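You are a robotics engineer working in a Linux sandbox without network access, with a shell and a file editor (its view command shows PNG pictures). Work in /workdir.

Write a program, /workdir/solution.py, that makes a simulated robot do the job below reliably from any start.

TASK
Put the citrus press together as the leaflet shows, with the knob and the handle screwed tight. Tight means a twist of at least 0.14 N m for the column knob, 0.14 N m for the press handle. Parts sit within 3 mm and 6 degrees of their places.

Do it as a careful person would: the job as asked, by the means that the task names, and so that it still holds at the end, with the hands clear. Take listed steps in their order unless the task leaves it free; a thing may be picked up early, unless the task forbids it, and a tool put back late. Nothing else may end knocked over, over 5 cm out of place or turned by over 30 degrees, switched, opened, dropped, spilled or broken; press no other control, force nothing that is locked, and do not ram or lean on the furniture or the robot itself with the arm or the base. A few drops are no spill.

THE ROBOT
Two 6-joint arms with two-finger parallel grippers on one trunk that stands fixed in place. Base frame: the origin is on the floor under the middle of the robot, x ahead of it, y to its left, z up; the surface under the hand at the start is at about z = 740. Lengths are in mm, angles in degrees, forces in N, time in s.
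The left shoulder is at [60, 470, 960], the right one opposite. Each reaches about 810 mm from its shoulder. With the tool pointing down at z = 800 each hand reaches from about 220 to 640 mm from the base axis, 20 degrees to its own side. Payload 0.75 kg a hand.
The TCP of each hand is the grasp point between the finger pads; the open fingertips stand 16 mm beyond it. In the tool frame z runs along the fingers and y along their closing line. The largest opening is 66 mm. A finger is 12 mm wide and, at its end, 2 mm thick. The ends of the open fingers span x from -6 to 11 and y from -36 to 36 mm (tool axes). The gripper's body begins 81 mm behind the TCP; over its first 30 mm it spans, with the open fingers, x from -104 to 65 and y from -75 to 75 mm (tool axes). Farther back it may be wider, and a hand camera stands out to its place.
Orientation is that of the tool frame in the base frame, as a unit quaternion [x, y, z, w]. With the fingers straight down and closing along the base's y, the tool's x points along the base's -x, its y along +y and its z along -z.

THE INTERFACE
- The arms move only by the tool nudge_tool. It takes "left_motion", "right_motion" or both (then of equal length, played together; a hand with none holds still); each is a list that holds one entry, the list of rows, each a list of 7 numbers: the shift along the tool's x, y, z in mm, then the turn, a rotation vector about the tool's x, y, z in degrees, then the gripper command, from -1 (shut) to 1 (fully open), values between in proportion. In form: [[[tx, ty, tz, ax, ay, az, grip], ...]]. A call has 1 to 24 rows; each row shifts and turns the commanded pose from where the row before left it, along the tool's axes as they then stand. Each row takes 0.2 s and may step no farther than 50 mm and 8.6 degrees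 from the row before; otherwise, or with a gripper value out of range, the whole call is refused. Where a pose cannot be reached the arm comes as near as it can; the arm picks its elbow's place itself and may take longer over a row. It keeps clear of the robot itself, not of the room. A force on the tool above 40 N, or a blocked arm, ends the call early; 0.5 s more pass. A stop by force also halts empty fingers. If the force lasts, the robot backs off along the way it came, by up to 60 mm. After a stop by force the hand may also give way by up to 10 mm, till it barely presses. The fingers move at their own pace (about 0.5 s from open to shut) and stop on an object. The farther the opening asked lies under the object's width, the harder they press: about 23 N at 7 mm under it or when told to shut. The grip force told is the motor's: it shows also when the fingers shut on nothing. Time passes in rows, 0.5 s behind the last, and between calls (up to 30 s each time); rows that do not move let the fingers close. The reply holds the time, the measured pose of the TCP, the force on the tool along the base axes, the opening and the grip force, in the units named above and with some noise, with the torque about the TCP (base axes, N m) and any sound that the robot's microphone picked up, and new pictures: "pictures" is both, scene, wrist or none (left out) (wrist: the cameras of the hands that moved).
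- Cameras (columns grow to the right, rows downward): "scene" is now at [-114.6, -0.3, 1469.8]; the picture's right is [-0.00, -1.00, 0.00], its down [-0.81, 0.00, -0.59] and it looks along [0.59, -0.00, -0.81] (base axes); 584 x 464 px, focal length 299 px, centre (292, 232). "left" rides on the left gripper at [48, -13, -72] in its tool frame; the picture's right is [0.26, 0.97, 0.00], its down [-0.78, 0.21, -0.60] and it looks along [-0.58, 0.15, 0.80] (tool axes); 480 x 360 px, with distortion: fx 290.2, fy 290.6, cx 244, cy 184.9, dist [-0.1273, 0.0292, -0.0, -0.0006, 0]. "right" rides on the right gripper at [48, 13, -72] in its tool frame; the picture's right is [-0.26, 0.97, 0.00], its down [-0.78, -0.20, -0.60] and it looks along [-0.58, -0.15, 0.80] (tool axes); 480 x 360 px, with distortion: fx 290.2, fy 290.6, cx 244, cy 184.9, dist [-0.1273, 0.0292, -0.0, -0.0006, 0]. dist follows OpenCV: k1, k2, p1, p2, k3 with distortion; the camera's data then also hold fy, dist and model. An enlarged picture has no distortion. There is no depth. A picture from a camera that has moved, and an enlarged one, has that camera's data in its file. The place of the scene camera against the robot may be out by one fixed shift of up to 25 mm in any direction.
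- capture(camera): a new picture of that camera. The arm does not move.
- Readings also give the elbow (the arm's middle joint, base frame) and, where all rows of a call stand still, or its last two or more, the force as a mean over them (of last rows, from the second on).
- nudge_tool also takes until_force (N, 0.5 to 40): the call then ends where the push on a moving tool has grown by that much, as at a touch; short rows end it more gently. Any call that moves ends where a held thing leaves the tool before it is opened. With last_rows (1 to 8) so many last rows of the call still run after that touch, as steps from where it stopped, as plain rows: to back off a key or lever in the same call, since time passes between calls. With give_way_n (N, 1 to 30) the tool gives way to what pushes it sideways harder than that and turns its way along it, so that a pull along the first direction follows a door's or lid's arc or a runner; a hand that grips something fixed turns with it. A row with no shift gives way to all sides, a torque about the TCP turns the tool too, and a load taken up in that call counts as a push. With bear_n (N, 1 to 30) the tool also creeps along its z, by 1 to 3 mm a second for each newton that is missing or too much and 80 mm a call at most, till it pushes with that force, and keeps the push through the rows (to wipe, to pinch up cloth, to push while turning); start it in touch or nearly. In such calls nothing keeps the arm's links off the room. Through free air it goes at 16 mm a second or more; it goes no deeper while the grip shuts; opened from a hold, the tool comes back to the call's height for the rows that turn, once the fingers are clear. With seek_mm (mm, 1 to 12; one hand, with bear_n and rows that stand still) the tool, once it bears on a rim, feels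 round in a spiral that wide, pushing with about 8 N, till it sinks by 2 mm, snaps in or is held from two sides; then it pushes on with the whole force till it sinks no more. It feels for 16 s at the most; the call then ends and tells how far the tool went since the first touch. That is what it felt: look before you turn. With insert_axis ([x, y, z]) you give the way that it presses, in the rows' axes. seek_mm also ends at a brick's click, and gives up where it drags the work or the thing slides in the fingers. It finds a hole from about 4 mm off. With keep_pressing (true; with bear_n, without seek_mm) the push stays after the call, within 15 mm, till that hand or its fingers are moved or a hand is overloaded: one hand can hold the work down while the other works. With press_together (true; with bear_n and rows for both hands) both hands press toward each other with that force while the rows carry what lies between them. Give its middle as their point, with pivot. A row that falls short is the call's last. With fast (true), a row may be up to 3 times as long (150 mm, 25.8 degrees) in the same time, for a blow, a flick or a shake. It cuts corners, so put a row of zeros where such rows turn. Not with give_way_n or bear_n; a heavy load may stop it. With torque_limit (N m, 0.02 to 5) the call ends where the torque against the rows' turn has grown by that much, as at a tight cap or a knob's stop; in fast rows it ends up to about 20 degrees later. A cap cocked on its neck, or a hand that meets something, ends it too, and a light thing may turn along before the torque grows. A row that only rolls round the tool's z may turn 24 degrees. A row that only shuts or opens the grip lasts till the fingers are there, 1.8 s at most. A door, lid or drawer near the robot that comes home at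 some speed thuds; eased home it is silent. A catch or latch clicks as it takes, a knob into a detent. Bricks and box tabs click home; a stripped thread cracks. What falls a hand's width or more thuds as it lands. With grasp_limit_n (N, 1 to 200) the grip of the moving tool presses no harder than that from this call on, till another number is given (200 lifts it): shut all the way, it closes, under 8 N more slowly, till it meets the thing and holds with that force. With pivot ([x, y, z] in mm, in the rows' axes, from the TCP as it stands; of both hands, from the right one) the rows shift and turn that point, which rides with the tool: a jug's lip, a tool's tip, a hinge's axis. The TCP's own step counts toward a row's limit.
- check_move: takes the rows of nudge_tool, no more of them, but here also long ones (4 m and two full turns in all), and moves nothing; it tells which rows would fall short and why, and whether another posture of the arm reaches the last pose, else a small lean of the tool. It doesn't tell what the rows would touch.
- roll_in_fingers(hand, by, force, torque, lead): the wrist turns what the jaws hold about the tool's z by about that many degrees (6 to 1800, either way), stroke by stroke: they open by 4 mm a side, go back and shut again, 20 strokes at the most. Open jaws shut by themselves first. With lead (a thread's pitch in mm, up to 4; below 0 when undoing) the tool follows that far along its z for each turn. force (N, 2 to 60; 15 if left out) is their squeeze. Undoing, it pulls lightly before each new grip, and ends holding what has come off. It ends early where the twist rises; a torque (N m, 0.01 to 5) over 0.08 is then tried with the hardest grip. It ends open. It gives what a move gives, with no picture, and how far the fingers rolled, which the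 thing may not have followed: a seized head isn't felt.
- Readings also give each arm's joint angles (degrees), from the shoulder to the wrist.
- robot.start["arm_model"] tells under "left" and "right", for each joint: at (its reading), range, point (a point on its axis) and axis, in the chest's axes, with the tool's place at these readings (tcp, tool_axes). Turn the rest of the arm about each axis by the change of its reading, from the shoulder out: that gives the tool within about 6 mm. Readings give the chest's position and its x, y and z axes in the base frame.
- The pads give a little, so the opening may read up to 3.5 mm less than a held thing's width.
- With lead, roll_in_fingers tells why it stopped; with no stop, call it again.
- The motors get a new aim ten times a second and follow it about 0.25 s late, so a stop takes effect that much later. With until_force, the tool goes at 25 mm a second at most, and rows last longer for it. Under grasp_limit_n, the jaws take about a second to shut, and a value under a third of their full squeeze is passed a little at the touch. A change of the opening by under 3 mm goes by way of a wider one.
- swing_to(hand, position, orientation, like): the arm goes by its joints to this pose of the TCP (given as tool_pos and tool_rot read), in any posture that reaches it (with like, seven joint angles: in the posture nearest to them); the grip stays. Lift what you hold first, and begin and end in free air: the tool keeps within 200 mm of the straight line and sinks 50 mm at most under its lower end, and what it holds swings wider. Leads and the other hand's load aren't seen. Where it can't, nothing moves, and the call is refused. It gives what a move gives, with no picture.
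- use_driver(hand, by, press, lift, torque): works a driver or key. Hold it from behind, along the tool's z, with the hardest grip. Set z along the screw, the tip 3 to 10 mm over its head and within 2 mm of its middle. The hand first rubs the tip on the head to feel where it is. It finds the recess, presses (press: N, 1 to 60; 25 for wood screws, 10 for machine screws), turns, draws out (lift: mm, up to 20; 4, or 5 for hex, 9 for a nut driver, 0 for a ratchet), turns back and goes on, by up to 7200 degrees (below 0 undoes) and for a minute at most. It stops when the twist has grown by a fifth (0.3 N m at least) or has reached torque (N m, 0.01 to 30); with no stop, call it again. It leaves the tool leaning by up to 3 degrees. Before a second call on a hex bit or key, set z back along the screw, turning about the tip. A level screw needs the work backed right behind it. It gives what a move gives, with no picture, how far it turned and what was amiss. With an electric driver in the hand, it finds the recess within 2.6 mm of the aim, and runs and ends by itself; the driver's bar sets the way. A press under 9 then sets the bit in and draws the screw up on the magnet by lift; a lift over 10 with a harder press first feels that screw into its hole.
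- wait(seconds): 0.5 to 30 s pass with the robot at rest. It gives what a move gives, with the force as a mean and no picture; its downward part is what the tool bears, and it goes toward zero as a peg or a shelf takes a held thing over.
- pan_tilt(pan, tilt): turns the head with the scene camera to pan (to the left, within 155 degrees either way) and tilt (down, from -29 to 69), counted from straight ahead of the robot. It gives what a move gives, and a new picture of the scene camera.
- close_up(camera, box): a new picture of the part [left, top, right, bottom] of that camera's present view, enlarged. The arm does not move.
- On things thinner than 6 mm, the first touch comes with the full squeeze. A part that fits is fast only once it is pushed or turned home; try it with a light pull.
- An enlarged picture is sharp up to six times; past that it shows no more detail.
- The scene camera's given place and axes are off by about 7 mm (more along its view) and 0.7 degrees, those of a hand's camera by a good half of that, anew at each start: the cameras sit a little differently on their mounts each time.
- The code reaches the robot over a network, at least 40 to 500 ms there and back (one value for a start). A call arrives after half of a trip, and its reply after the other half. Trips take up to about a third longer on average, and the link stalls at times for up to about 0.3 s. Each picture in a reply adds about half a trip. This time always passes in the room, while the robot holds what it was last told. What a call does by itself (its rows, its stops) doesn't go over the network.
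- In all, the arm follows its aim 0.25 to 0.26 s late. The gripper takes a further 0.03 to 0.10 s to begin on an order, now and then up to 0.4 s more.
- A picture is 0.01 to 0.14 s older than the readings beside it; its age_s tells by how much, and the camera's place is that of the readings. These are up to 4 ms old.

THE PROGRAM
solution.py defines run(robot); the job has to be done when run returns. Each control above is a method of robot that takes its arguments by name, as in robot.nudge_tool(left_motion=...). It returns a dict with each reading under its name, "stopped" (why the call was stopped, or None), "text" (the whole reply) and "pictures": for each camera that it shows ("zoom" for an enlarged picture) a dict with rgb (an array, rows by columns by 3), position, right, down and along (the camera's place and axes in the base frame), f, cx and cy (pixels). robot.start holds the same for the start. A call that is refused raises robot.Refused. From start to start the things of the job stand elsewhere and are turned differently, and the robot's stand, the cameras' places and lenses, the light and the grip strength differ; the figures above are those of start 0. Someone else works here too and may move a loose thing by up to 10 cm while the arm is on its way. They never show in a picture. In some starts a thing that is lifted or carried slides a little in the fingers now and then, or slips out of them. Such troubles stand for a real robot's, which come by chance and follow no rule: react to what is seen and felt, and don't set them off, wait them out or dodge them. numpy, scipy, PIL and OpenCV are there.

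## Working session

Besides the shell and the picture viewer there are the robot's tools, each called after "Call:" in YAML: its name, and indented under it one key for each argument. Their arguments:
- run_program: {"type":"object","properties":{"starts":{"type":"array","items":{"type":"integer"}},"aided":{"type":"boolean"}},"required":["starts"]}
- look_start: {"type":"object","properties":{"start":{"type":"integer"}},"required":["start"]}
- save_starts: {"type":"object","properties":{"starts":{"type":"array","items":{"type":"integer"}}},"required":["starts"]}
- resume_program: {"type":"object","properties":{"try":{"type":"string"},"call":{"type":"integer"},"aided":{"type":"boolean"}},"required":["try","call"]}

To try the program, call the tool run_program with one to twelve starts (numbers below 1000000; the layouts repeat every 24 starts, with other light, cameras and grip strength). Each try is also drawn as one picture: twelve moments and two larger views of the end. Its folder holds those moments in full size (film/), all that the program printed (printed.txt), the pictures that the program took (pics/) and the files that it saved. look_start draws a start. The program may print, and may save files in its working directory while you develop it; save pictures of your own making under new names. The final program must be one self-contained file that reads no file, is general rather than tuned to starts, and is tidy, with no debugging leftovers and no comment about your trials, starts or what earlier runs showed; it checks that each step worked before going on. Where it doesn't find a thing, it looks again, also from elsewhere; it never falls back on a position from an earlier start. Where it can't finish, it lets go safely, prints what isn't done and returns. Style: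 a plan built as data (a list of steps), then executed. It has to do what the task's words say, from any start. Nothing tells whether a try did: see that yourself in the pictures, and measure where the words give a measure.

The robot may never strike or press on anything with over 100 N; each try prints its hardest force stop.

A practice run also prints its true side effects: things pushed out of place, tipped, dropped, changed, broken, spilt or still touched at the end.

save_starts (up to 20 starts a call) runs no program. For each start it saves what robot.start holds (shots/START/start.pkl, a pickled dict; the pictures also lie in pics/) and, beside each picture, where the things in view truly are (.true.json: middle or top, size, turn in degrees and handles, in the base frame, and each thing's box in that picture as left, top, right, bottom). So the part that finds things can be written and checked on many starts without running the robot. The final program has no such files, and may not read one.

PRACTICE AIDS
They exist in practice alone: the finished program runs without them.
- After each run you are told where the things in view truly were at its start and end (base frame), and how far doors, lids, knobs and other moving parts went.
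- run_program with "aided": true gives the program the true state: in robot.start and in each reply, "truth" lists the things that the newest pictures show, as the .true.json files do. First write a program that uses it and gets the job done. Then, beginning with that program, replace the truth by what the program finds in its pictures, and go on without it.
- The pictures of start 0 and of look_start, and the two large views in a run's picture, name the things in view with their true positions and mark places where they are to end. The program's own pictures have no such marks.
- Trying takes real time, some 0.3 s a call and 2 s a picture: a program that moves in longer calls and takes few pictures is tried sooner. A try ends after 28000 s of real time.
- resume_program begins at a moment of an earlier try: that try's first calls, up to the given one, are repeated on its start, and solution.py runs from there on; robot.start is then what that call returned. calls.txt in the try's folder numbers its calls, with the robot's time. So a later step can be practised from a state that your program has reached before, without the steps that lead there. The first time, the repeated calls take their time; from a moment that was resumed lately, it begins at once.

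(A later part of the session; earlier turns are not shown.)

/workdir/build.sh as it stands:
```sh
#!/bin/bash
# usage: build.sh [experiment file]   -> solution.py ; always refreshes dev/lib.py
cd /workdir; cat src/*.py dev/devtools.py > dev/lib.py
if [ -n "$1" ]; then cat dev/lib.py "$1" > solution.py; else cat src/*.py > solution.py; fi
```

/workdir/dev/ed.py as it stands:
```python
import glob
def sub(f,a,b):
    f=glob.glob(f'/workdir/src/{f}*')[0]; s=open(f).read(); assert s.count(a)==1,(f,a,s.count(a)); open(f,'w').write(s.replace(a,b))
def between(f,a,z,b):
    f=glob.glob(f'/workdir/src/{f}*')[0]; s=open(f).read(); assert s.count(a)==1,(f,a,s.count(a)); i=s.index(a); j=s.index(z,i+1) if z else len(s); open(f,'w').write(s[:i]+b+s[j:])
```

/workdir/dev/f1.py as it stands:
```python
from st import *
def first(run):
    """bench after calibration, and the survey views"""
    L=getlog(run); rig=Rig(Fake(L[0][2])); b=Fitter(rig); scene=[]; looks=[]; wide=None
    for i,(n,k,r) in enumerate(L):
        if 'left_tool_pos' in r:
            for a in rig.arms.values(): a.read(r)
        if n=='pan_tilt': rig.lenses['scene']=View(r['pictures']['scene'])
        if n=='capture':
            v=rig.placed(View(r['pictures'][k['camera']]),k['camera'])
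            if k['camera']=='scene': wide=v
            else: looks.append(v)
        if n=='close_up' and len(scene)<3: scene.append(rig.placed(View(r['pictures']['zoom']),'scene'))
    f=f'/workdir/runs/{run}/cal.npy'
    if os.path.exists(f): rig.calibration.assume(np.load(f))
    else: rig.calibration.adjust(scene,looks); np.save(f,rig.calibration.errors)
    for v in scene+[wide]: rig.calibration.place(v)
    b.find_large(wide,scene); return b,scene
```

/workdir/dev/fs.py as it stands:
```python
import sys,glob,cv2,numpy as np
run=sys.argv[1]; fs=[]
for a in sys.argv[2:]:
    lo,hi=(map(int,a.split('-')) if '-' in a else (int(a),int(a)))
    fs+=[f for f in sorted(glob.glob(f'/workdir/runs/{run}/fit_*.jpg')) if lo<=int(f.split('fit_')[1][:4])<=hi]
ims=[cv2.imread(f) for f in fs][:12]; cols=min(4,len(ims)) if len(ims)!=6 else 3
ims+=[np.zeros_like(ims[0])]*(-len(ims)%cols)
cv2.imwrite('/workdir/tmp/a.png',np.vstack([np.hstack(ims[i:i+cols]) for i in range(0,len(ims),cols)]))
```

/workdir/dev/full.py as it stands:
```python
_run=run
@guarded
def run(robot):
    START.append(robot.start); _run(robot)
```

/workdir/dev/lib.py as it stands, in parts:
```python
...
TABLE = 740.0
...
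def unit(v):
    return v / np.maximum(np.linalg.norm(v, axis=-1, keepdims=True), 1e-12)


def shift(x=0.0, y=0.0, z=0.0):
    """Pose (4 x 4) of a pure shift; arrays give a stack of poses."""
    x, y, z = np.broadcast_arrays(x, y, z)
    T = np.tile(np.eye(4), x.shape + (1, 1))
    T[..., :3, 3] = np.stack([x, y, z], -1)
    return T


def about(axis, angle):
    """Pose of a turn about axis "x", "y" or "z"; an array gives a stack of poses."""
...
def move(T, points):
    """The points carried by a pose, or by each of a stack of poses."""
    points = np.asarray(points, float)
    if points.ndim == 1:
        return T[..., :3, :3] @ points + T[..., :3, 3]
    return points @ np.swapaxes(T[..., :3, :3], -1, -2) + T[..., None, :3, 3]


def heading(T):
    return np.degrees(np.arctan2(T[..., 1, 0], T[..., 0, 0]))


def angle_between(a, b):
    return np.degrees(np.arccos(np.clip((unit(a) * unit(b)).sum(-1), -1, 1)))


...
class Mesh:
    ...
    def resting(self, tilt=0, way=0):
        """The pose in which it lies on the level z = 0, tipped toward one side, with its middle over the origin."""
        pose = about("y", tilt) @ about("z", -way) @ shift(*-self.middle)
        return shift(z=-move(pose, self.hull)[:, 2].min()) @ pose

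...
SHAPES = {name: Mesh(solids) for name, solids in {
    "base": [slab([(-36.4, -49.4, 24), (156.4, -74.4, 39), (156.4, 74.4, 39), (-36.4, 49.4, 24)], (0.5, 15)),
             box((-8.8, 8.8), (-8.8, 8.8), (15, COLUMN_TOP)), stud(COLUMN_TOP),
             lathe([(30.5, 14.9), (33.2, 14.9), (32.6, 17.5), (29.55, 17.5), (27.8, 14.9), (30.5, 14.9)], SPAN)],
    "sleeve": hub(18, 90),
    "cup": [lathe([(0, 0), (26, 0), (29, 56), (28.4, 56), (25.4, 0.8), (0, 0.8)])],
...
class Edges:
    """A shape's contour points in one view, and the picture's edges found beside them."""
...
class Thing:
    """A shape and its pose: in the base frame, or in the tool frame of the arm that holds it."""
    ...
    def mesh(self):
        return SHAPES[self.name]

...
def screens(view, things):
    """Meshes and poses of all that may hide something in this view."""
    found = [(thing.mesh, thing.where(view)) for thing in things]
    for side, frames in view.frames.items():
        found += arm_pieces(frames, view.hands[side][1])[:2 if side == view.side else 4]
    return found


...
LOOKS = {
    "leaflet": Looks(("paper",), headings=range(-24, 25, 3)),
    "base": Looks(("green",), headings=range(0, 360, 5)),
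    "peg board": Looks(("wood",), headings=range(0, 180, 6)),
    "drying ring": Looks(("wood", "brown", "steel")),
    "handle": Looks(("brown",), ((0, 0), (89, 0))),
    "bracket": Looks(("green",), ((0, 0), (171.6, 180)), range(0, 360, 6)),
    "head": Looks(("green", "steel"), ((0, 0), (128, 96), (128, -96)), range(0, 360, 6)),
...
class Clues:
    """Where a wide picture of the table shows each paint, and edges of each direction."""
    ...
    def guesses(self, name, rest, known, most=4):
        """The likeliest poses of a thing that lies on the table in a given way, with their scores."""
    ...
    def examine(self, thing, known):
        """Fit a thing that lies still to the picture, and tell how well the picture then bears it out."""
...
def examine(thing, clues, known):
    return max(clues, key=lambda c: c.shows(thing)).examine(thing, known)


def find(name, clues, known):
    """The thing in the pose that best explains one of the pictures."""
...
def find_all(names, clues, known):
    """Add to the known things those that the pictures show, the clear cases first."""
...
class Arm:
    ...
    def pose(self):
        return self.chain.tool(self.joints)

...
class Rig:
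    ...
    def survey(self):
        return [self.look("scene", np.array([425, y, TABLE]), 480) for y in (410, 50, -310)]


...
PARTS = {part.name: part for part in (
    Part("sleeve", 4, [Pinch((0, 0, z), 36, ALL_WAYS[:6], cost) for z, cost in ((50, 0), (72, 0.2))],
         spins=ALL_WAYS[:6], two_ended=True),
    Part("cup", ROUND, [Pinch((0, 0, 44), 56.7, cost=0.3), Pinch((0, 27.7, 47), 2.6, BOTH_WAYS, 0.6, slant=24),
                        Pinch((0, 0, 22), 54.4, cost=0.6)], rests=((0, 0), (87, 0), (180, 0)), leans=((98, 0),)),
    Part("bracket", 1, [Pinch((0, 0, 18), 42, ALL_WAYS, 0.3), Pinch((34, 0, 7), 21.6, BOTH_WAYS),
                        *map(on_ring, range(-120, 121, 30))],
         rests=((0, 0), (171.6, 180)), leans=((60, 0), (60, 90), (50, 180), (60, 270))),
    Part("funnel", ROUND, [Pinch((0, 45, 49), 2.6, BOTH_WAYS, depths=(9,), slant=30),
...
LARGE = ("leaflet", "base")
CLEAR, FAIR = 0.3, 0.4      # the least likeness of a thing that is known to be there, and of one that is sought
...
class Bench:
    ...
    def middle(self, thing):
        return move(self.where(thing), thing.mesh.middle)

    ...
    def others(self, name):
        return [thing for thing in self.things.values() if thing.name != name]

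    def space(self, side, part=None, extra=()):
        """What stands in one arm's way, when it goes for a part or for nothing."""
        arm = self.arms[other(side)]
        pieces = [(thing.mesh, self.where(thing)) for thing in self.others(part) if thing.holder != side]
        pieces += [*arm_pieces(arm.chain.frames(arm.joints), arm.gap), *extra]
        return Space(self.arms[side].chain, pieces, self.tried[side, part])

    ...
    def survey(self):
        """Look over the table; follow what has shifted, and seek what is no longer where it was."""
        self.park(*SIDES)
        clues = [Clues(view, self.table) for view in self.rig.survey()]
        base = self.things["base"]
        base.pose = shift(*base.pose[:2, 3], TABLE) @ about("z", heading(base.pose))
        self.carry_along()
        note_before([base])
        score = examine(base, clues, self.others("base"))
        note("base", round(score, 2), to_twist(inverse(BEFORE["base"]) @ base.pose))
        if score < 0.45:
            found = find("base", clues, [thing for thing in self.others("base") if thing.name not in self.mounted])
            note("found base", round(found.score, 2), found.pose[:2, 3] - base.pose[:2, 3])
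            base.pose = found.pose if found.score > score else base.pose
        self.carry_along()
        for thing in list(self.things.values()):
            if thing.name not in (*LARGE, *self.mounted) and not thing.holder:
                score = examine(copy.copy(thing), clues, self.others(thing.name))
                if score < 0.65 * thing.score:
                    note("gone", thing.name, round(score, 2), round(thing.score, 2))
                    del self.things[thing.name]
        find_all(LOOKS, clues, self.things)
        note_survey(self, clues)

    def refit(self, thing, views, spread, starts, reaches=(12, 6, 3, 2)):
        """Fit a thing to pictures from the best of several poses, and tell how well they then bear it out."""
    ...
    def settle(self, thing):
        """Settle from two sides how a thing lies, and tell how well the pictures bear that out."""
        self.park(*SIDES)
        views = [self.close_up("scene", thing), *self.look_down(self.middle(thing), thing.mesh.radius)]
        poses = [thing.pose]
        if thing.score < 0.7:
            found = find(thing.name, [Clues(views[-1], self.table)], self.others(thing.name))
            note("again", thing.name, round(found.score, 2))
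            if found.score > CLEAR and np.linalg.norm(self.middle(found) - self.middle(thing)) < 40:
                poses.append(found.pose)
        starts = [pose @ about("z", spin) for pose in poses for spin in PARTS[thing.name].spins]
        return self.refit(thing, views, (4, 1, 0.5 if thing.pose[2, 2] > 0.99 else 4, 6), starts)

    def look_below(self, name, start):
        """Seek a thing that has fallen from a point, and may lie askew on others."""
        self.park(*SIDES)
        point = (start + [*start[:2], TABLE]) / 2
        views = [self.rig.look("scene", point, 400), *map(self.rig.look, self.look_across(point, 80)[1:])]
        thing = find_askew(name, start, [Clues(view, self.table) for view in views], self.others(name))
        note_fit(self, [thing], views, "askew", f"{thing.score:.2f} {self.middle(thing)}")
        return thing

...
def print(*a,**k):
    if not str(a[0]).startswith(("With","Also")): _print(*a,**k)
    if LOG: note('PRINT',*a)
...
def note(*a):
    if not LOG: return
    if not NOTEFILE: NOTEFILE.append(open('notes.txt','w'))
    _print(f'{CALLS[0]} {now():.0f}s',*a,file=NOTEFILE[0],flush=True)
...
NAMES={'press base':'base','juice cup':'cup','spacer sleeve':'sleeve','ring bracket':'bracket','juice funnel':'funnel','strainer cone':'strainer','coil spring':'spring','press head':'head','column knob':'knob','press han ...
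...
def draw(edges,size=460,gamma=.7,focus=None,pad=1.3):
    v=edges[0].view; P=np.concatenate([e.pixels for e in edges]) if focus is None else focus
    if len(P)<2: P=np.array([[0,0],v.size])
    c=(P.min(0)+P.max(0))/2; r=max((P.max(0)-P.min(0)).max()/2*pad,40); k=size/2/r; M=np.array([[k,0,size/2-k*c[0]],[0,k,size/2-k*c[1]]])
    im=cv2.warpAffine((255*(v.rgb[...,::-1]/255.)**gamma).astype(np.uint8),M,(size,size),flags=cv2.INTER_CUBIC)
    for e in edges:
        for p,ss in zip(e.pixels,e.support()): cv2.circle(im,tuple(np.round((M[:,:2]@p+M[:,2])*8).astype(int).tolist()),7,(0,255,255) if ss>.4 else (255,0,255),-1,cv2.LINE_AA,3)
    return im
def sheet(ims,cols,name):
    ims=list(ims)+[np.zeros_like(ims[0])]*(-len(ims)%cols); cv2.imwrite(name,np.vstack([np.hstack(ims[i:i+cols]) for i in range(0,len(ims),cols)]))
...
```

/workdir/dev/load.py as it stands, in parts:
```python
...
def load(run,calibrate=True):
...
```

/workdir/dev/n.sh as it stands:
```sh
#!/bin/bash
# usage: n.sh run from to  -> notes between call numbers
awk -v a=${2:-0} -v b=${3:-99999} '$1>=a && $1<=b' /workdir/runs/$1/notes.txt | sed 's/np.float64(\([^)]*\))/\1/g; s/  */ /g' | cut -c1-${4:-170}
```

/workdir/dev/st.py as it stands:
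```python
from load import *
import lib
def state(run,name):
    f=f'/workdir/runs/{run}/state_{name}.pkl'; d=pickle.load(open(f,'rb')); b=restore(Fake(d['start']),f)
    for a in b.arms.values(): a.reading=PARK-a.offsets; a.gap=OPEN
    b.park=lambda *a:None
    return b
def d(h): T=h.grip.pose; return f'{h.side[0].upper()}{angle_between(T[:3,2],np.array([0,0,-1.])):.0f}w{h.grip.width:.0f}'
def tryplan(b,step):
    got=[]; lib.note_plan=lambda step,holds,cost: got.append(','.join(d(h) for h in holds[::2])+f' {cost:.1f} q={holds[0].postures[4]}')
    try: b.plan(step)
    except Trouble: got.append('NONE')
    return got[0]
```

View /workdir/tmp/a.png

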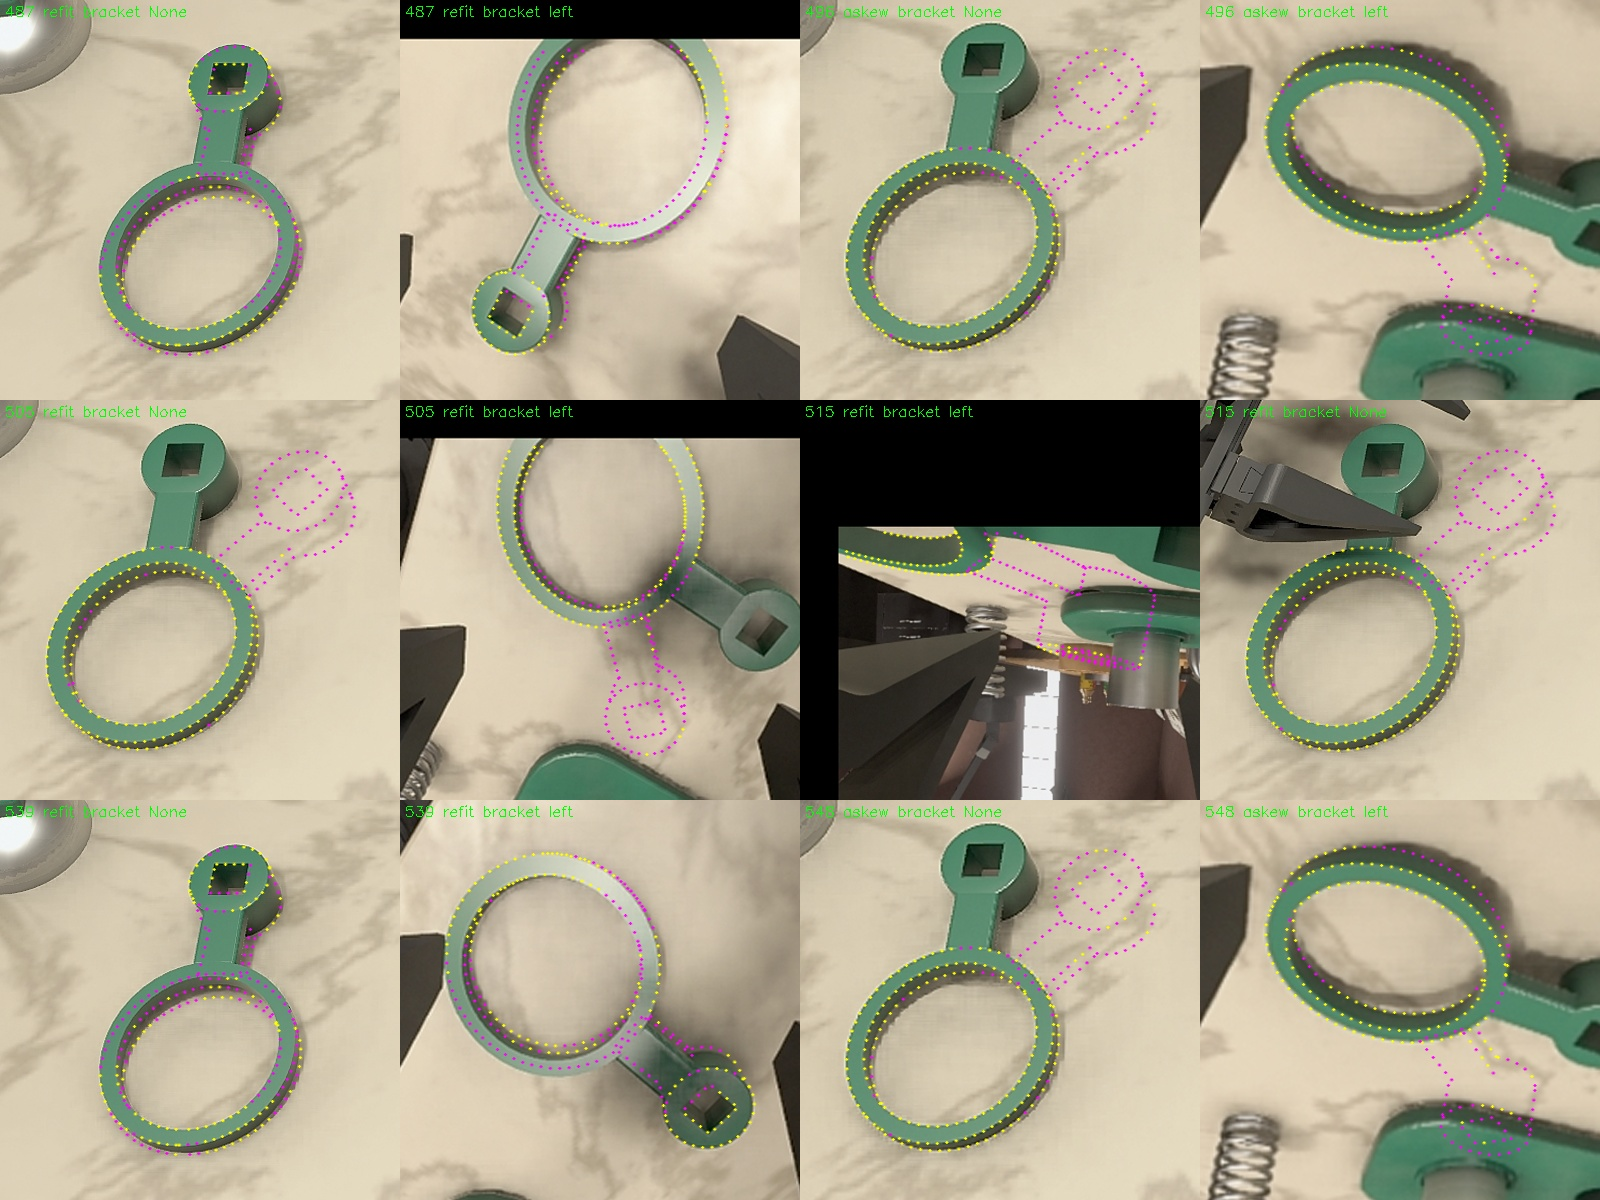

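```bash
cd /workdir; cat > tmp/t.py <<'E'
import sys; sys.path.insert(0,'/workdir/dev')
from st import *
def com(m):
    f=m.faces; v=np.einsum('ij,ij->i',f[:,0],np.cross(f[:,1],f[:,2]))/6
    return (f.sum(1)/4*v[:,None]).sum(0)/v.sum()
for n in LOOKS:
    if n not in PARTS: continue
    m=SHAPES[n]; c=com(m); H=ConvexHull(m.hull); out=[]
    for eq in H.equations:
        nn=eq[:3]; on=m.hull[np.abs(m.hull@nn+eq[3])<.15]; p=c-(c@nn+eq[3])*nn
        u=unit(np.cross(nn,[.3,.5,.8])); w=np.cross(nn,u); P=np.c_[on@u,on@w]
        try: E=ConvexHull(P).equations
        except Exception: continue
        mg=-(E[:,:2]@[p@u,p@w]+E[:,2]).max()
        if mg>-0.01:
            down=nn; tilt=np.degrees(np.arccos(-down[2])); way=np.degrees(np.arctan2(down[1],down[0]))
            out.append((round(tilt,1),round(way) if PARTS[n].turns==1 and tilt%180>.1 else 0,round(-(c@nn+eq[3]))))
    print(n,c,sorted(set(out)),'| LOOKS',LOOKS[n].rests,'| PARTS',PARTS[n].rests,PARTS[n].leans)
    for r in LOOKS[n].rests:
        T=m.resting(*r); P=move(T,m.hull); low=P[P[:,2]<.8]; print('   ',r,'down',-T[2,:3],'com',move(T,c),'contacts x',low[:,0].min().round(),low[:,0].max().round(),'y',low[:,1].min().round(),low[:,1].max().round())
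E
python3 tmp/t.py
```

```text
handle [-0.   -0.   55.36] [(np.float64(0.0), 0, 55), (np.float64(88.6), 0, 13)] | LOOKS ((0, 0), (89, 0)) | PARTS ((0, 0),) ()
    (0, 0) down [-0. -0. -1.] com [-0.   -0.   55.36] contacts x -9.0 9.0 y -9.0 9.0
    (89, 0) down [ 1.   -0.   -0.02] com [ 6.36 -0.   12.88] contacts x -8.0 41.0 y -4.0 4.0
bracket [30.04  0.   10.62] [(np.float64(0.0), 0, 11), (np.float64(0.1), -121, 11), (np.float64(0.1), -112, 11), (np.float64(0.1), -107, 11), (np.float64(0.1), 0, 11), (np.float64(0.1), 107, 11), (np.float64(0.1), 112, 11), (np.float64(0.1), 122, 11), (np.float64(90.0), -107, 30), (np.float64(90.0), 107, 30), (np.float64(171.6), -4, 16), (np.float64(171.6), 4, 16)] | LOOKS ((0, 0), (171.6, 180)) | PARTS ((0, 0), (171.6, 180)) ((60, 0), (60, 90), (50, 180), (60, 270))
    (0, 0) down [-0. -0. -1.] com [-30.96   0.    10.64] contacts x -82.0 82.0 y -48.0 48.0
    (171.6, 180) down [-0.15  0.    0.99] com [-31.12   0.    24.65] contacts x -79.0 -75.0 y -12.0 12.0
head [55.85 -0.   19.02] [(np.float64(0.0), 0, 19), (np.float64(0.1), -112, 19), (np.float64(0.1), -104, 19), (np.float64(0.1), -102, 19), (np.float64(0.1), 0, 19), (np.float64(0.1), 102, 19), (np.float64(0.1), 103, 19), (np.float64(0.1), 112, 19), (np.float64(128.4), -85, 28), (np.float64(128.4), 85, 28), (np.float64(167.2), -112, 34), (np.float64(167.2), 112, 34), (np.float64(171.0), -131, 34), (np.float64(171.0), 130, 34), (np.float64(172.0), -140, 34), (np.float64(172.0), 139, 34), (np.float64(172.6), -146, 33), (np.float64(172.6), 146, 33), (np.float64(172.7), -149, 33), (np.float64(172.7), 148, 33), (np.float64(173.2), -158, 33), (np.float64(173.2), 157, 33), (np.float64(173.4), -167, 33), (np.float64(173.4), 167, 33), (np.float64(173.5), -169, 33), (np.float64(173.5), 169, 33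), (np.float64(173.6), -176, 33), (np.float64(173.6), 175, 33)] | LOOKS ((0, 0), (128, 96), (128, -96)) | PARTS ((0, 0),) ((35, 90), (35, 270))
    (0, 0) down [-0. -0. -1.] com [-1.15 -0.   19.04] contacts x -78.0 78.0 y -40.0 40.0
    (128, 96) down [-0.08  0.78  0.62] com [-6.99  1.15 36.51] contacts x -4.0 -3.0 y 51.0 61.0
    (128, -96) down [-0.08 -0.78  0.62] com [-6.99 -1.15 36.51] contacts x -4.0 -3.0 y -61.0 -51.0
sleeve [-0. -0. 45.] [(np.float64(0.0), 0, 45), (np.float64(0.1), 0, 45), (np.float64(0.2), 0, 45), (np.float64(90.0), 0, 18), (np.float64(179.8), 0, 45), (np.float64(179.9), 0, 45), (np.float64(180.0), 0, 45)] | LOOKS ((0, 0), (90, 0)) | PARTS ((0, 0),) ()
    (0, 0) down [-0. -0. -1.] com [-0.   -0.   45.02] contacts x -18.0 18.0 y -18.0 18.0
    (90, 0) down [ 1. -0. -0.] com [-0. -0. 18.] contacts x -45.0 45.0 y -3.0 3.0
funnel [ 0.    0.   28.94] [(np.float64(0.0), 0, 29), (np.float64(37.6), 0, 27), (np.float64(180.0), 0, 23)] | LOOKS ((0, 0), (37, 0), (180, 0)) | PARTS ((37, 0), (180, 0)) ((80, 0),)
    (0, 0) down [-0. -0. -1.] com [ 0.    0.   28.94] contacts x -6.0 6.0 y -6.0 6.0
    (37, 0) down [ 0.6 -0.  -0.8] com [ 1.77  0.   26.72] contacts x -12.0 28.0 y -6.0 6.0
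    (180, 0) down [ 0. -0.  1.] com [-0.    0.   23.06] contacts x -46.0 46.0 y -46.0 46.0
strainer [ 0.   -0.   13.94] [(np.float64(0.0), 0, 14), (np.float64(131.1), 0, 23)] | LOOKS ((0, 0), (131, 0)) | PARTS ((0, 0),) ((45, 0),)
    (0, 0) down [-0. -0. -1.] com [ 0.   -0.   13.94] contacts x -42.0 42.0 y -42.0 42.0
    (131, 0) down [ 0.75 -0.    0.66] com [-5.71 -0.   22.98] contacts x -44.0 1.0 y -7.0 7.0
cup [-0.    0.   22.24] [(np.float64(0.0), 0, 22), (np.float64(86.9), 0, 27), (np.float64(180.0), 0, 34)] | LOOKS ((0, 0), (87, 0), (180, 0)) | PARTS ((0, 0), (87, 0), (180, 0)) ((98, 0),)
    (0, 0) down [-0. -0. -1.] com [-0.    0.   22.24] contacts x -26.0 26.0 y -26.0 26.0
    (87, 0) down [ 1.   -0.   -0.05] com [-5.75  0.   27.19] contacts x -27.0 29.0 y -5.0 5.0
    (180, 0) down [ 0. -0.  1.] com [ 0.    0.   33.76] contacts x -29.0 29.0 y -29.0 29.0
spring [ 0.    0.53 36.83] [(np.float64(1.4), 0, 36), (np.float64(1.5), 0, 36), (np.float64(1.8), 0, 36), (np.float64(2.1), 0, 36), (np.float64(2.6), 0, 36), (np.float64(90.0), 0, 17), (np.float64(90.0), 0, 18), (np.float64(155.1), 0, 39), (np.float64(156.0), 0, 39), (np.float64(176.0), 0, 37), (np.float64(176.7), 0, 37), (np.float64(177.1), 0, 37)] | LOOKS ((0, 0), (90, 0)) | PARTS ((0, 0),) ()
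    (0, 0) down [-0. -0. -1.] com [ 0.    0.53 36.73] contacts x -15.0 17.0 y 0.0 17.0
    (90, 0) down [ 1. -0. -0.] com [-0.72  0.53 17.7 ] contacts x -37.0 35.0 y -0.0 0.0
knob [-0.   -0.   17.03] [(np.float64(0.0), 0, 17), (np.float64(73.5), 0, 16), (np.float64(90.0), 0, 16), (np.float64(124.2), 0, 19), (np.float64(180.0), 0, 12)] | LOOKS ((0, 0), (73, 0), (180, 0)) | PARTS ((0, 0), (73, 0), (180, 0)) ((102, 0),)
    (0, 0) down [-0. -0. -1.] com [-0.   -0.   17.03] contacts x -12.0 12.0 y -12.0 12.0
    (73, 0) down [ 0.96 -0.   -0.29] com [ 2.56 -0.   16.26] contacts x -10.0 6.0 y -4.0 4.0
    (180, 0) down [ 0. -0.  1.] com [ 0.   -0.   11.67] contacts x -15.0 15.0 y -15.0 15.0
```

```bash
cd /workdir; dev/n.sh 034_start39 245 900 170 | grep -v "base 0\|trace\|slide\|aim\|entry\|bring\|sight\|in hand\|at grip" | head -70; dev/n.sh 034_start43 245 1900 170 | grep "strainer" | grep -v "sight" | head -50
```

```text
252 473s gone strainer 0.01 0.79
252 473s survey leaf64 base70 peg 78 dryi61 hand87 brac84 head76 funn77 spri67 knob71 stra82 missing [] cpu 81 real 800
258 484s refit bracket [83] like 85/76
260 490s PLAN bracket L54w42 1.2 [ 11.2 52.2 83.9 81.6 43.6 -121.5]
267 508s refit bracket [72] like 37/66
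267 508s approach moved [ 0.2 -0.1 0. ]
271 515s gap 41.0 42
277 522s refit bracket [58] like 15/63
281 536s INJECT bracket ['travel', 'play', 'send', 'call'] 18 21 [ 16.2 -47.1 345. ] 0.0
281 536s PRINT With the bracket: the left arm stopped: injected drop.
288 542s PRINT Also, the bracket is not in the hand.
296 552s survey leaf64 base70 peg 78 dryi61 hand87 head76 funn77 spri67 knob71 stra82 missing [] cpu 92 real 896
302 562s refit bracket [12, 10, 15, 13, 12] like 11/16
302 562s PRINT With the bracket: the bracket is not at its place.
310 573s survey leaf64 base70 peg 78 dryi61 hand87 head76 funn77 spri67 knob71 stra82 brac57 missing [] cpu 100 real 931
316 587s again bracket 0.37
316 587s refit bracket [51, 51] like 44/40
325 605s askew bracket 0.79 [412.4 224.8 757.2] like 78/68
334 649s refit bracket [53] like 50/46
340 656s survey leaf64 base70 peg 78 dryi61 hand87 head76 funn77 spri67 knob71 stra82 brac57 missing [] cpu 217 real 1180
346 668s refit cup [74, 74, 74, 74, 74] like 76/62
348 668s STATE cup_on+
357 686s again bracket 0.41
357 686s refit bracket [53, 53] like 51/47
366 705s askew bracket 0.78 [415.6 218.2 754.1] like 68/59
375 750s refit bracket [54] like 52/46
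377 756s PLAN bracket L54w42 0.9 [ 37. 42.1 108.4 57. -32.9 -30.6]
385 767s refit bracket [35] like 19/49
385 767s approach moved [ 0.3 1.1 -0.7]
389 775s gap 41.2 42
395 782s refit bracket [35] like 11/39
395 782s refit bracket [32, 15, 19, 16, 7, 26, 27, 35, 44] like 12/21
402 798s refit bracket [42] like 8/11
402 798s refit bracket [40, 9, 16, 18, 9, 28, 17, 39, 41] like 7/11
533 934s PRINT With the bracket: the bracket does not go on.
539 941s refit bracket [23] like 9/30
539 941s refit bracket [25, 12, 31, 10, 10, 23, 28, 29, 23] like 5/24
539 941s refit bracket [35, 13, 17, 12, 13, 7, 7, 4, 6, 3, 8, 25, 14, 9, 10] like 7/49
553 980s refit bracket [35] like 5/34
553 980s refit bracket [36, 8, 28, 17, 10, 29, 36, 35, 35] like 3/10
553 980s refit bracket [30, 14, 10, 10, 8, 8, 7, 5, 3, 5, 4, 15, 11, 7, 6] like 5/11
563 1001s PRINT With the bracket: the bracket or its place does not look as it should.
569 1007s refit bracket [35] like 4/32
569 1007s refit bracket [35, 9, 29, 17, 9, 28, 28, 35, 35] like 6/31
569 1007s refit bracket [34, 12, 10, 10, 8, 9, 7, 6, 3, 4, 8, 15, 7, 7, 10] like 5/29
583 1046s refit bracket [32] like 8/25
583 1046s refit bracket [32, 13, 24, 23, 8, 27, 31, 32, 25] like 11/34
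583 1046s refit bracket [32, 10, 12, 11, 11, 11, 11, 13, 14, 18, 17, 21, 11, 12, 9] like 8/33
590 1069s refit bracket [19] like 19/14
590 1069s refit bracket [19, 11, 20, 21, 15, 24, 16, 21, 15] like 8/6
590 1069s refit bracket [26, 8, 10, 11, 10, 10, 14, 8, 6, 13, 10, 11, 11, 13, 13] like 20/6
604 1099s survey leaf64 base70 peg 78 dryi61 hand87 head76 funn77 spri67 knob71 stra82 brac57 missing [] cpu 418 real 2241
610 1114s again bracket 0.46
610 1114s refit bracket [40, 48] like 43/46
619 1132s askew bracket 0.60 [391.4 281. 765.8] like 64/55
628 1176s again bracket 0.5
628 1176s refit bracket [63, 50] like 63/61
630 1183s PLAN bracket L30w22 0.9 [18.1 41.3 97. 30.1 71.8 35.3]
636 1192s refit bracket [60] like 58/58
636 1192s approach moved [ 0.1 -0. 0.2]
641 1201s gap 21.3 21.6
647 1208s refit bracket [31] like 11/23
647 1208s refit bracket [32, 40, 37, 28, 11, 28, 24, 31, 34] like 37/37
647 1208s refit bracket [35, 14, 15, 18, 23, 26, 12, 10, 11, 11, 9, 38, 30, 15, 14] like 28/33
654 1227s refit bracket [37] like 28/31
654 1227s refit bracket [37, 18, 30, 34, 18, 16, 41, 37, 38] like 14/20
659 1233s refit bracket [42] like 16/22
659 1233s refit bracket [42, 21, 34, 23, 18, 41, 36, 45, 40] like 21/59
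684 1270s eased [ 2.5 0.2 15.7]
684 1270s PRINT With the bracket: the bracket jams.
566 940s refit strainer [81] like 74/79
568 946s PLAN strainer R24w46 1.1 [ 49.3 41.6 90.7 -33.8 41.8 -90.9]
575 966s refit strainer [66] like 53/42
586 981s refit strainer [57] like 42/42
589 988s INJECT strainer ['travel', 'play', 'send', 'call'] 13 16 [ 94.1 55.7 178. ] 0.0
589 988s PRINT With the strainer: the right arm stopped: injected drop.
597 995s PRINT Also, the strainer is not in the hand.
610 1018s refit strainer [28, 28, 27, 31, 29] like 27/25
610 1018s PRINT With the strainer: the strainer is not at its place.
624 1049s again strainer 0.41
624 1049s refit strainer [68, 68] like 63/64
648 1088s again strainer 0.44
648 1088s refit strainer [71, 71] like 66/70
650 1101s PLAN strainer R90w3 3.4 [ 33.8 33.8 117.9 -58.9 -35.3 -24.9]
658 1143s refit strainer [60] like 43/61
663 1152s PRINT With the strainer: the strainer is not between the fingers.
676 1168s gone strainer 0.17 0.69
682 1189s again strainer 0.6
682 1189s refit strainer [65, 66] like 65/58
706 1230s again strainer 0.57
706 1230s refit strainer [64, 64] like 67/56
709 1243s PLAN strainer R90w3 3.1 [ 31.3 39. 100.3 77.2 41.1 -4.2]
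716 1282s refit strainer [62] like 49/64
719 1288s PRINT With the strainer: the strainer is not between the fingers.
738 1314s again strainer 0.64
738 1314s refit strainer [64, 65] like 59/61
763 1353s again strainer 0.58
763 1353s refit strainer [63, 63] like 63/56
766 1363s PLAN strainer R90w3 2.8 [28.4 45.4 89.4 68.2 58.7 -0.1]
773 1403s refit strainer [60] like 53/64
782 1414s refit strainer [59] like 46/64
787 1422s refit strainer [67] like 32/69
801 1444s gone strainer 0.14 0.64
807 1454s refit strainer [85] like 75/82
830 1488s refit strainer [85] like 69/80
832 1494s PLAN strainer R24w46 1.2 [37.7 49.7 73.6 23.5 67.7 56. ]
838 1508s refit strainer [81] like 74/78
847 1520s refit strainer [69] like 57/73
853 1532s refit strainer [63] like 57/61
880 1560s STATE strainer_on
1035 1825s refit strainer [60, 60, 52, 35, 25] like 54/55
1039 1833s PLAN strainer L12w46 0.6 [54. 32.4 79.9 0.7 54.7 -7.4]
1046 1843s refit strainer [62] like 53/54
1057 1858s refit strainer [64] like 57/67
1062 1866s refit strainer [64] like 57/66
1102 1909s STATE strainer_on+
```

```bash
cd /workdir; python3 dev/fs.py 034_start39 316 325 334 385 395 402
```

```text
(no output)
```

View /workdir/tmp/a.png

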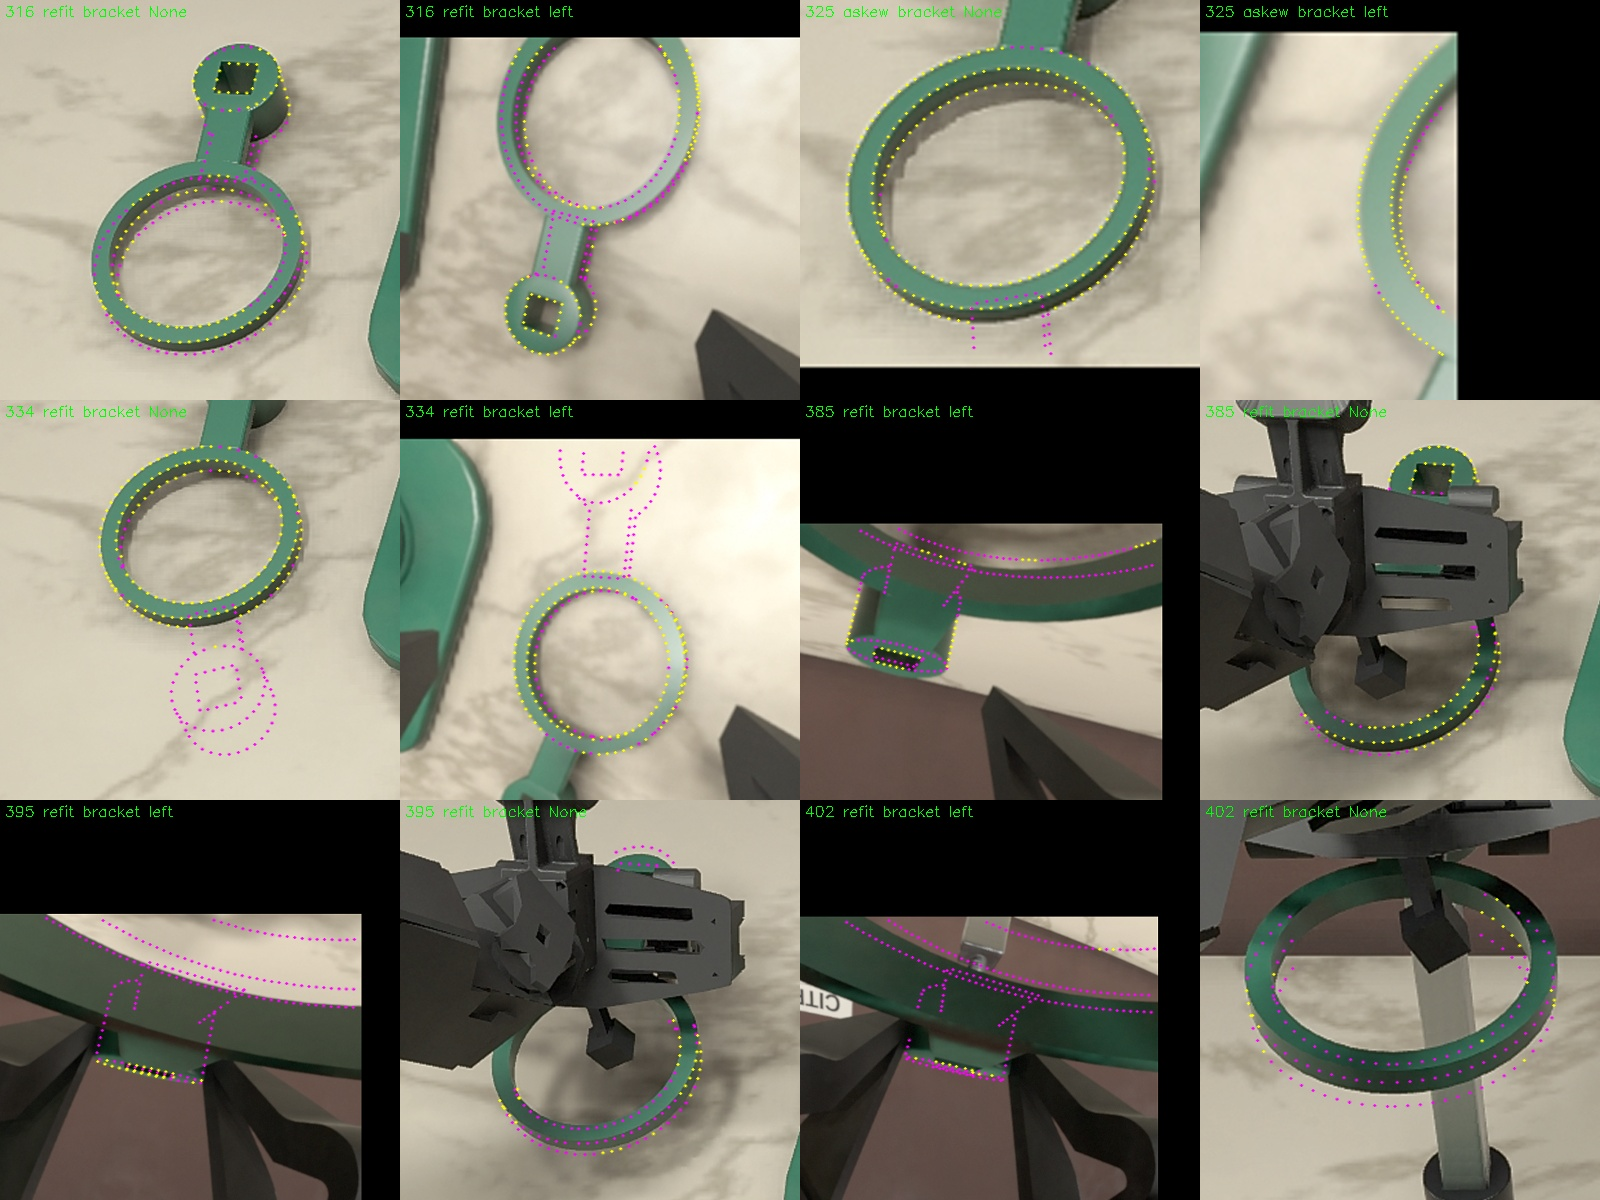

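```bash
cd /workdir; cp -r src tmp/bak/src_034; cd dev; cat > ../tmp/e.py <<'E'
import sys; sys.path.insert(0,'/workdir/dev')
from ed import *
sub('45','((0, 0), (171.6, 180)), range','((0, 0), (171.6, 0)), range')
sub('45','(128, 96), (128, -96)','(128.4, 85), (128.4, -85)')
sub('55','rests=((0, 0), (171.6, 180))','rests=((0, 0), (171.6, 0))')
sub('60','''        for thing in list(self.things.values()):
            if thing.name not in (*LARGE, *self.mounted) and not thing.holder:
                score = examine(copy.copy(thing), clues, self.others(thing.name))
                if score < 0.65 * thing.score:
                    note("gone", thing.name, round(score, 2), round(thing.score, 2))
                    del self.things[thing.name]
        find_all(LOOKS, clues, self.things)
''','''        for thing in self.loose():
            score = examine(copy.copy(thing), clues, self.others(thing.name))
            if score < 0.65 * thing.score:
                note("gone", thing.name, round(score, 2), round(thing.score, 2))
                del self.things[thing.name]
        find_all(LOOKS, clues, self.things)
        for thing in self.loose():
            if thing.name in PARTS and thing.score < 0.68:
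                found = find(thing.name, clues, self.others(thing.name))
                note("doubt", thing.name, round(thing.score, 2), round(found.score, 2), self.middle(found) - self.middle(thing))
                self.things[thing.name] = found if found.score > thing.score + 0.04 else thing
''')
sub('60','''    def space(self, side, part=None''','''    def loose(self):
        """The small things that lie about on the table."""
        return [thing for thing in self.things.values() if not thing.holder and thing.name not in (*LARGE, *self.mounted)]

    def space(self, side, part=None''')
sub('60','"""Look over the table; follow what has shifted, and seek what is no longer where it was."""','"""Look over the table; follow the base, and seek what is no longer where it was or was seen poorly."""')
between('60','''        poses = [thing.pose]
''','''
    def look_below''','''        spread = (4, 1, 0.5 if thing.pose[2, 2] > 0.99 else 4, 6)
        spins = about("z", np.array(PARTS[thing.name].spins))
        score = self.refit(thing, views, spread, thing.pose @ spins)
        if score < 0.7:
            found = find(thing.name, [Clues(views[-1], self.table)], self.others(thing.name))
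            note("again", thing.name, round(found.score, 2))
            if found.score > CLEAR and np.linalg.norm(self.middle(found) - self.middle(thing)) < 25 + thing.mesh.radius:
                score = self.refit(thing, views, spread, [thing.pose, *found.pose @ spins])
        return score
''')
E
python3 ../tmp/e.py; cd ..; ./build.sh dev/full.py; cat > tmp/t.py <<'E'
import sys; sys.path.insert(0,'/workdir/dev')
from f1 import *
import json
for run in sorted(os.path.basename(r) for r in glob.glob('/workdir/runs/032_*'))[int(sys.argv[1])::2]:
    b,scene=first(run); b.park=lambda *a:None; b.rig.survey=lambda:scene; msgs=[]; lib.note=lambda *a:msgs.append(a) if a[0]=='doubt' else None
    t=time.time(); b.survey()
    n=int(run.split('start')[1])%24; tr={}
    for f in glob.glob(f'/workdir/shots/{n}/pics/*.true.json'):
        j=json.load(open(f))
        for x in (j if isinstance(j,list) else j['things']): tr[x['name']]=x
    out=[]
    for k,x in tr.items():
        if k in NAMES:
            th=b.things.get(NAMES[k]); out.append(f'{NAMES[k][:4]}:'+('MISSING' if th is None else f'{np.linalg.norm(b.middle(th)-x["centre"]):.0f}/{100*th.score:.0f}'))
    print(run,n,f'{time.time()-t:.0f}s',*out); print('    ',msgs,flush=True)
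E
(OMP_NUM_THREADS=1 python3 tmp/t.py 0 > tmp/o1 2>&1 & OMP_NUM_THREADS=1 python3 tmp/t.py 1 > tmp/o2 2>&1; wait); cat tmp/o1 tmp/o2 | sed 's/np.float64(\([^)]*\))/\1/g; s/np.float32(\([^)]*\))/\1/g; s/array//g'
```

```text
032_start50 2 11s base:5/72 cup:5/81 slee:5/84 brac:5/86 funn:7/82 stra:5/84 spri:5/60 head:5/76 knob:6/73 hand:7/89 dryi:5/92 peg :7/67
     [('doubt', 'spring', 0.6, 0.6, ([0., 0., 0.]))]
032_start54 6 16s base:4/71 cup:5/76 slee:5/77 brac:5/84 funn:6/76 stra:5/84 spri:4/58 head:5/75 knob:6/67 hand:5/85 dryi:6/59
     [('doubt', 'spring', 0.58, 0.58, ([0., 0., 0.])), ('doubt', 'knob', 0.67, 0.67, ([0., 0., 0.]))]
032_start60 12 16s base:1/71 cup:1/78 slee:2/80 brac:3/87 funn:1/84 stra:2/76 spri:2/60 head:4/77 knob:2/75 hand:1/89 dryi:1/91 peg :2/82
     [('doubt', 'spring', 0.6, 0.6, ([0., 0., 0.]))]
032_start63 15 9s base:3/69 cup:4/76 slee:4/78 brac:3/83 funn:5/76 stra:4/81 spri:3/70 head:3/81 knob:5/74 hand:5/89 dryi:5/59 peg :6/76
     []
032_start67 19 16s base:4/76 cup:5/74 slee:4/81 brac:3/86 funn:6/79 stra:5/80 spri:3/67 head:3/75 knob:7/69 hand:6/90 dryi:6/58 peg :6/86
     [('doubt', 'spring', 0.67, 0.67, ([0., 0., 0.]))]
032_start69 21 19s base:5/70 cup:3/78 slee:3/86 brac:5/84 funn:3/81 stra:4/75 spri:3/67 head:6/77 knob:3/64 hand:3/87 dryi:3/91 peg :4/77
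     [('doubt', 'spring', 0.67, 0.67, ([0., 0., 0.])), ('doubt', 'knob', 0.64, 0.64, ([0., 0., 0.]))]
032_start52 4 10s base:6/75 cup:4/77 slee:5/78 brac:11/84 funn:4/78 stra:6/86 spri:9/60 head:10/76 knob:4/71 hand:6/83 dryi:4/61 peg :6/78
     [('doubt', 'spring', 0.6, 0.6, ([0., 0., 0.]))]
032_start58 10 15s base:5/65 cup:2/78 slee:4/83 brac:5/87 funn:3/78 stra:4/80 spri:7/60 head:7/76 knob:2/66 hand:2/76 dryi:3/59 peg :3/76
     [('doubt', 'spring', 0.6, 0.6, ([0., 0., 0.])), ('doubt', 'knob', 0.66, 0.66, ([0., 0., 0.]))]
032_start61 13 20s base:4/75 cup:5/71 slee:5/82 brac:5/84 funn:6/81 stra:6/82 spri:6/61 head:4/75 knob:6/53 hand:7/90 dryi:5/90 peg :7/81
     [('doubt', 'spring', 0.61, 0.61, ([0., 0., 0.])), ('doubt', 'knob', 0.53, 0.53, ([0., 0., 0.]))]
032_start64 16 12s base:6/64 cup:4/78 slee:4/84 brac:5/85 funn:5/78 stra:5/71 spri:3/65 head:4/72 knob:4/68 hand:6/91 dryi:5/91 peg :4/76
     [('doubt', 'spring', 0.65, 0.65, ([0., 0., 0.]))]
032_start68 20 22s base:2/71 cup:4/80 slee:1/78 brac:3/85 funn:3/81 stra:3/86 spri:3/61 head:3/76 knob:4/65 hand:5/86 dryi:4/89 peg :4/78
     [('doubt', 'spring', 0.61, 0.61, ([0., 0., 0.])), ('doubt', 'knob', 0.65, 0.65, ([0., 0., 0.]))]
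032_start70 22 13s base:1/74 cup:1/71 slee:1/82 brac:17/69 funn:1/80 stra:1/84 spri:2/73 head:1/73 knob:1/67 hand:1/80 dryi:1/59 peg :1/75
     [('doubt', 'bracket', 0.62, 0.69, ([-84.08,  -4.06,  -1.68])), ('doubt', 'knob', 0.67, 0.67, ([0., 0., 0.]))]
```

```bash
cd /workdir; cat > tmp/t2.py <<'E'
import sys; sys.path.insert(0,'/workdir/dev')
from f1 import *
b,scene=first('032_start70'); b.park=lambda *a:None; b.rig.survey=lambda:scene; b.survey()
clues=[Clues(v,b.table) for v in scene]; known=b.others('bracket'); ims=[]
for rest in LOOKS['bracket'].rests:
  for j,c in enumerate(clues):
    for s,p in c.guesses('bracket',rest,known):
        t=Thing('bracket',p); sc=examine(t,clues,known); print(rest,j,round(s,2),move(p,t.mesh.middle),heading(p).round(0),'->',round(sc,2),b.middle(t),heading(t.pose).round(0),angle_between(t.pose[:3,2],np.array([0,0,1.])).round(0))
t=Thing('bracket',shift(694-61,189,TABLE)); print(examine(t,clues,known))
for t in (t,b.things['bracket']):
    v=scene[1]; ims.append(draw([Edges(v,v.pose,t.mesh,t.pose,screens(v,known),2,300)],500))
sheet(ims,2,'/workdir/tmp/a.png')
E
python3 tmp/t2.py
```

```text
(0, 0) 0 1.08 [703.8  167.64 754.02] 42.0 -> 0.41 [702.57 166.75 754.09] 43.0 0.0
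(0, 0) 0 1.07 [749.67 219.63 754.02] -126.0 -> 0.5 [747.9  217.45 754.03] -126.0 0.0
(0, 0) 0 1.0 [712.97 161.52 754.02] 60.0 -> 0.38 [710.41 160.68 754.04] 59.0 0.0
(0, 0) 0 1.0 [694.62 192.11 754.02] 0.0 -> 0.8 [693.65 190.1  754.06] -0.0 0.0
(0, 0) 1 1.24 [762.7  190.4  754.02] 180.0 -> 0.62 [761.76 189.95 754.04] -180.0 0.0
(0, 0) 1 1.23 [756.   210.49 754.02] -144.0 -> 0.57 [755.05 210.12 754.03] -143.0 0.0
(0, 0) 1 1.2 [762.7  200.44 754.02] -162.0 -> 0.61 [760.49 199.79 754.01] -163.0 0.0
(0, 0) 1 1.19 [759.35 177.   754.02] 162.0 -> 0.59 [759.44 177.51 754.03] 158.0 0.0
(171.6, 0) 0 1.04 [755.79 176.82 748.02] 160.0 -> 0.36 [752.53 175.29 750.17] 162.0 174.0
(171.6, 0) 0 1.02 [752.73 167.64 748.02] 140.0 -> 0.34 [747.65 166.06 750.09] 146.0 174.0
(171.6, 0) 0 1.0 [749.67 198.22 748.02] -160.0 -> 0.4 [744.9  197.29 749.99] -161.0 174.0
(171.6, 0) 0 1.0 [749.67 210.46 748.02] -140.0 -> 0.41 [736.93 206.53 754.82] -144.0 178.0
(171.6, 0) 1 1.1 [749.31 170.3  748.02] 150.0 -> 0.44 [739.7  170.41 754.74] 156.0 178.0
(171.6, 0) 1 1.06 [749.31 187.05 748.02] 180.0 -> 0.41 [746.11 187.19 750.11] -178.0 174.0
(171.6, 0) 1 1.03 [682.32 187.05 748.02] -0.0 -> 0.69 [677.68 185.89 752.35] 0.0 178.0
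(171.6, 0) 1 1.01 [752.65 197.09 748.02] -160.0 -> 0.41 [745.64 196.75 749.93] -162.0 174.0
0.8033412207991546
```

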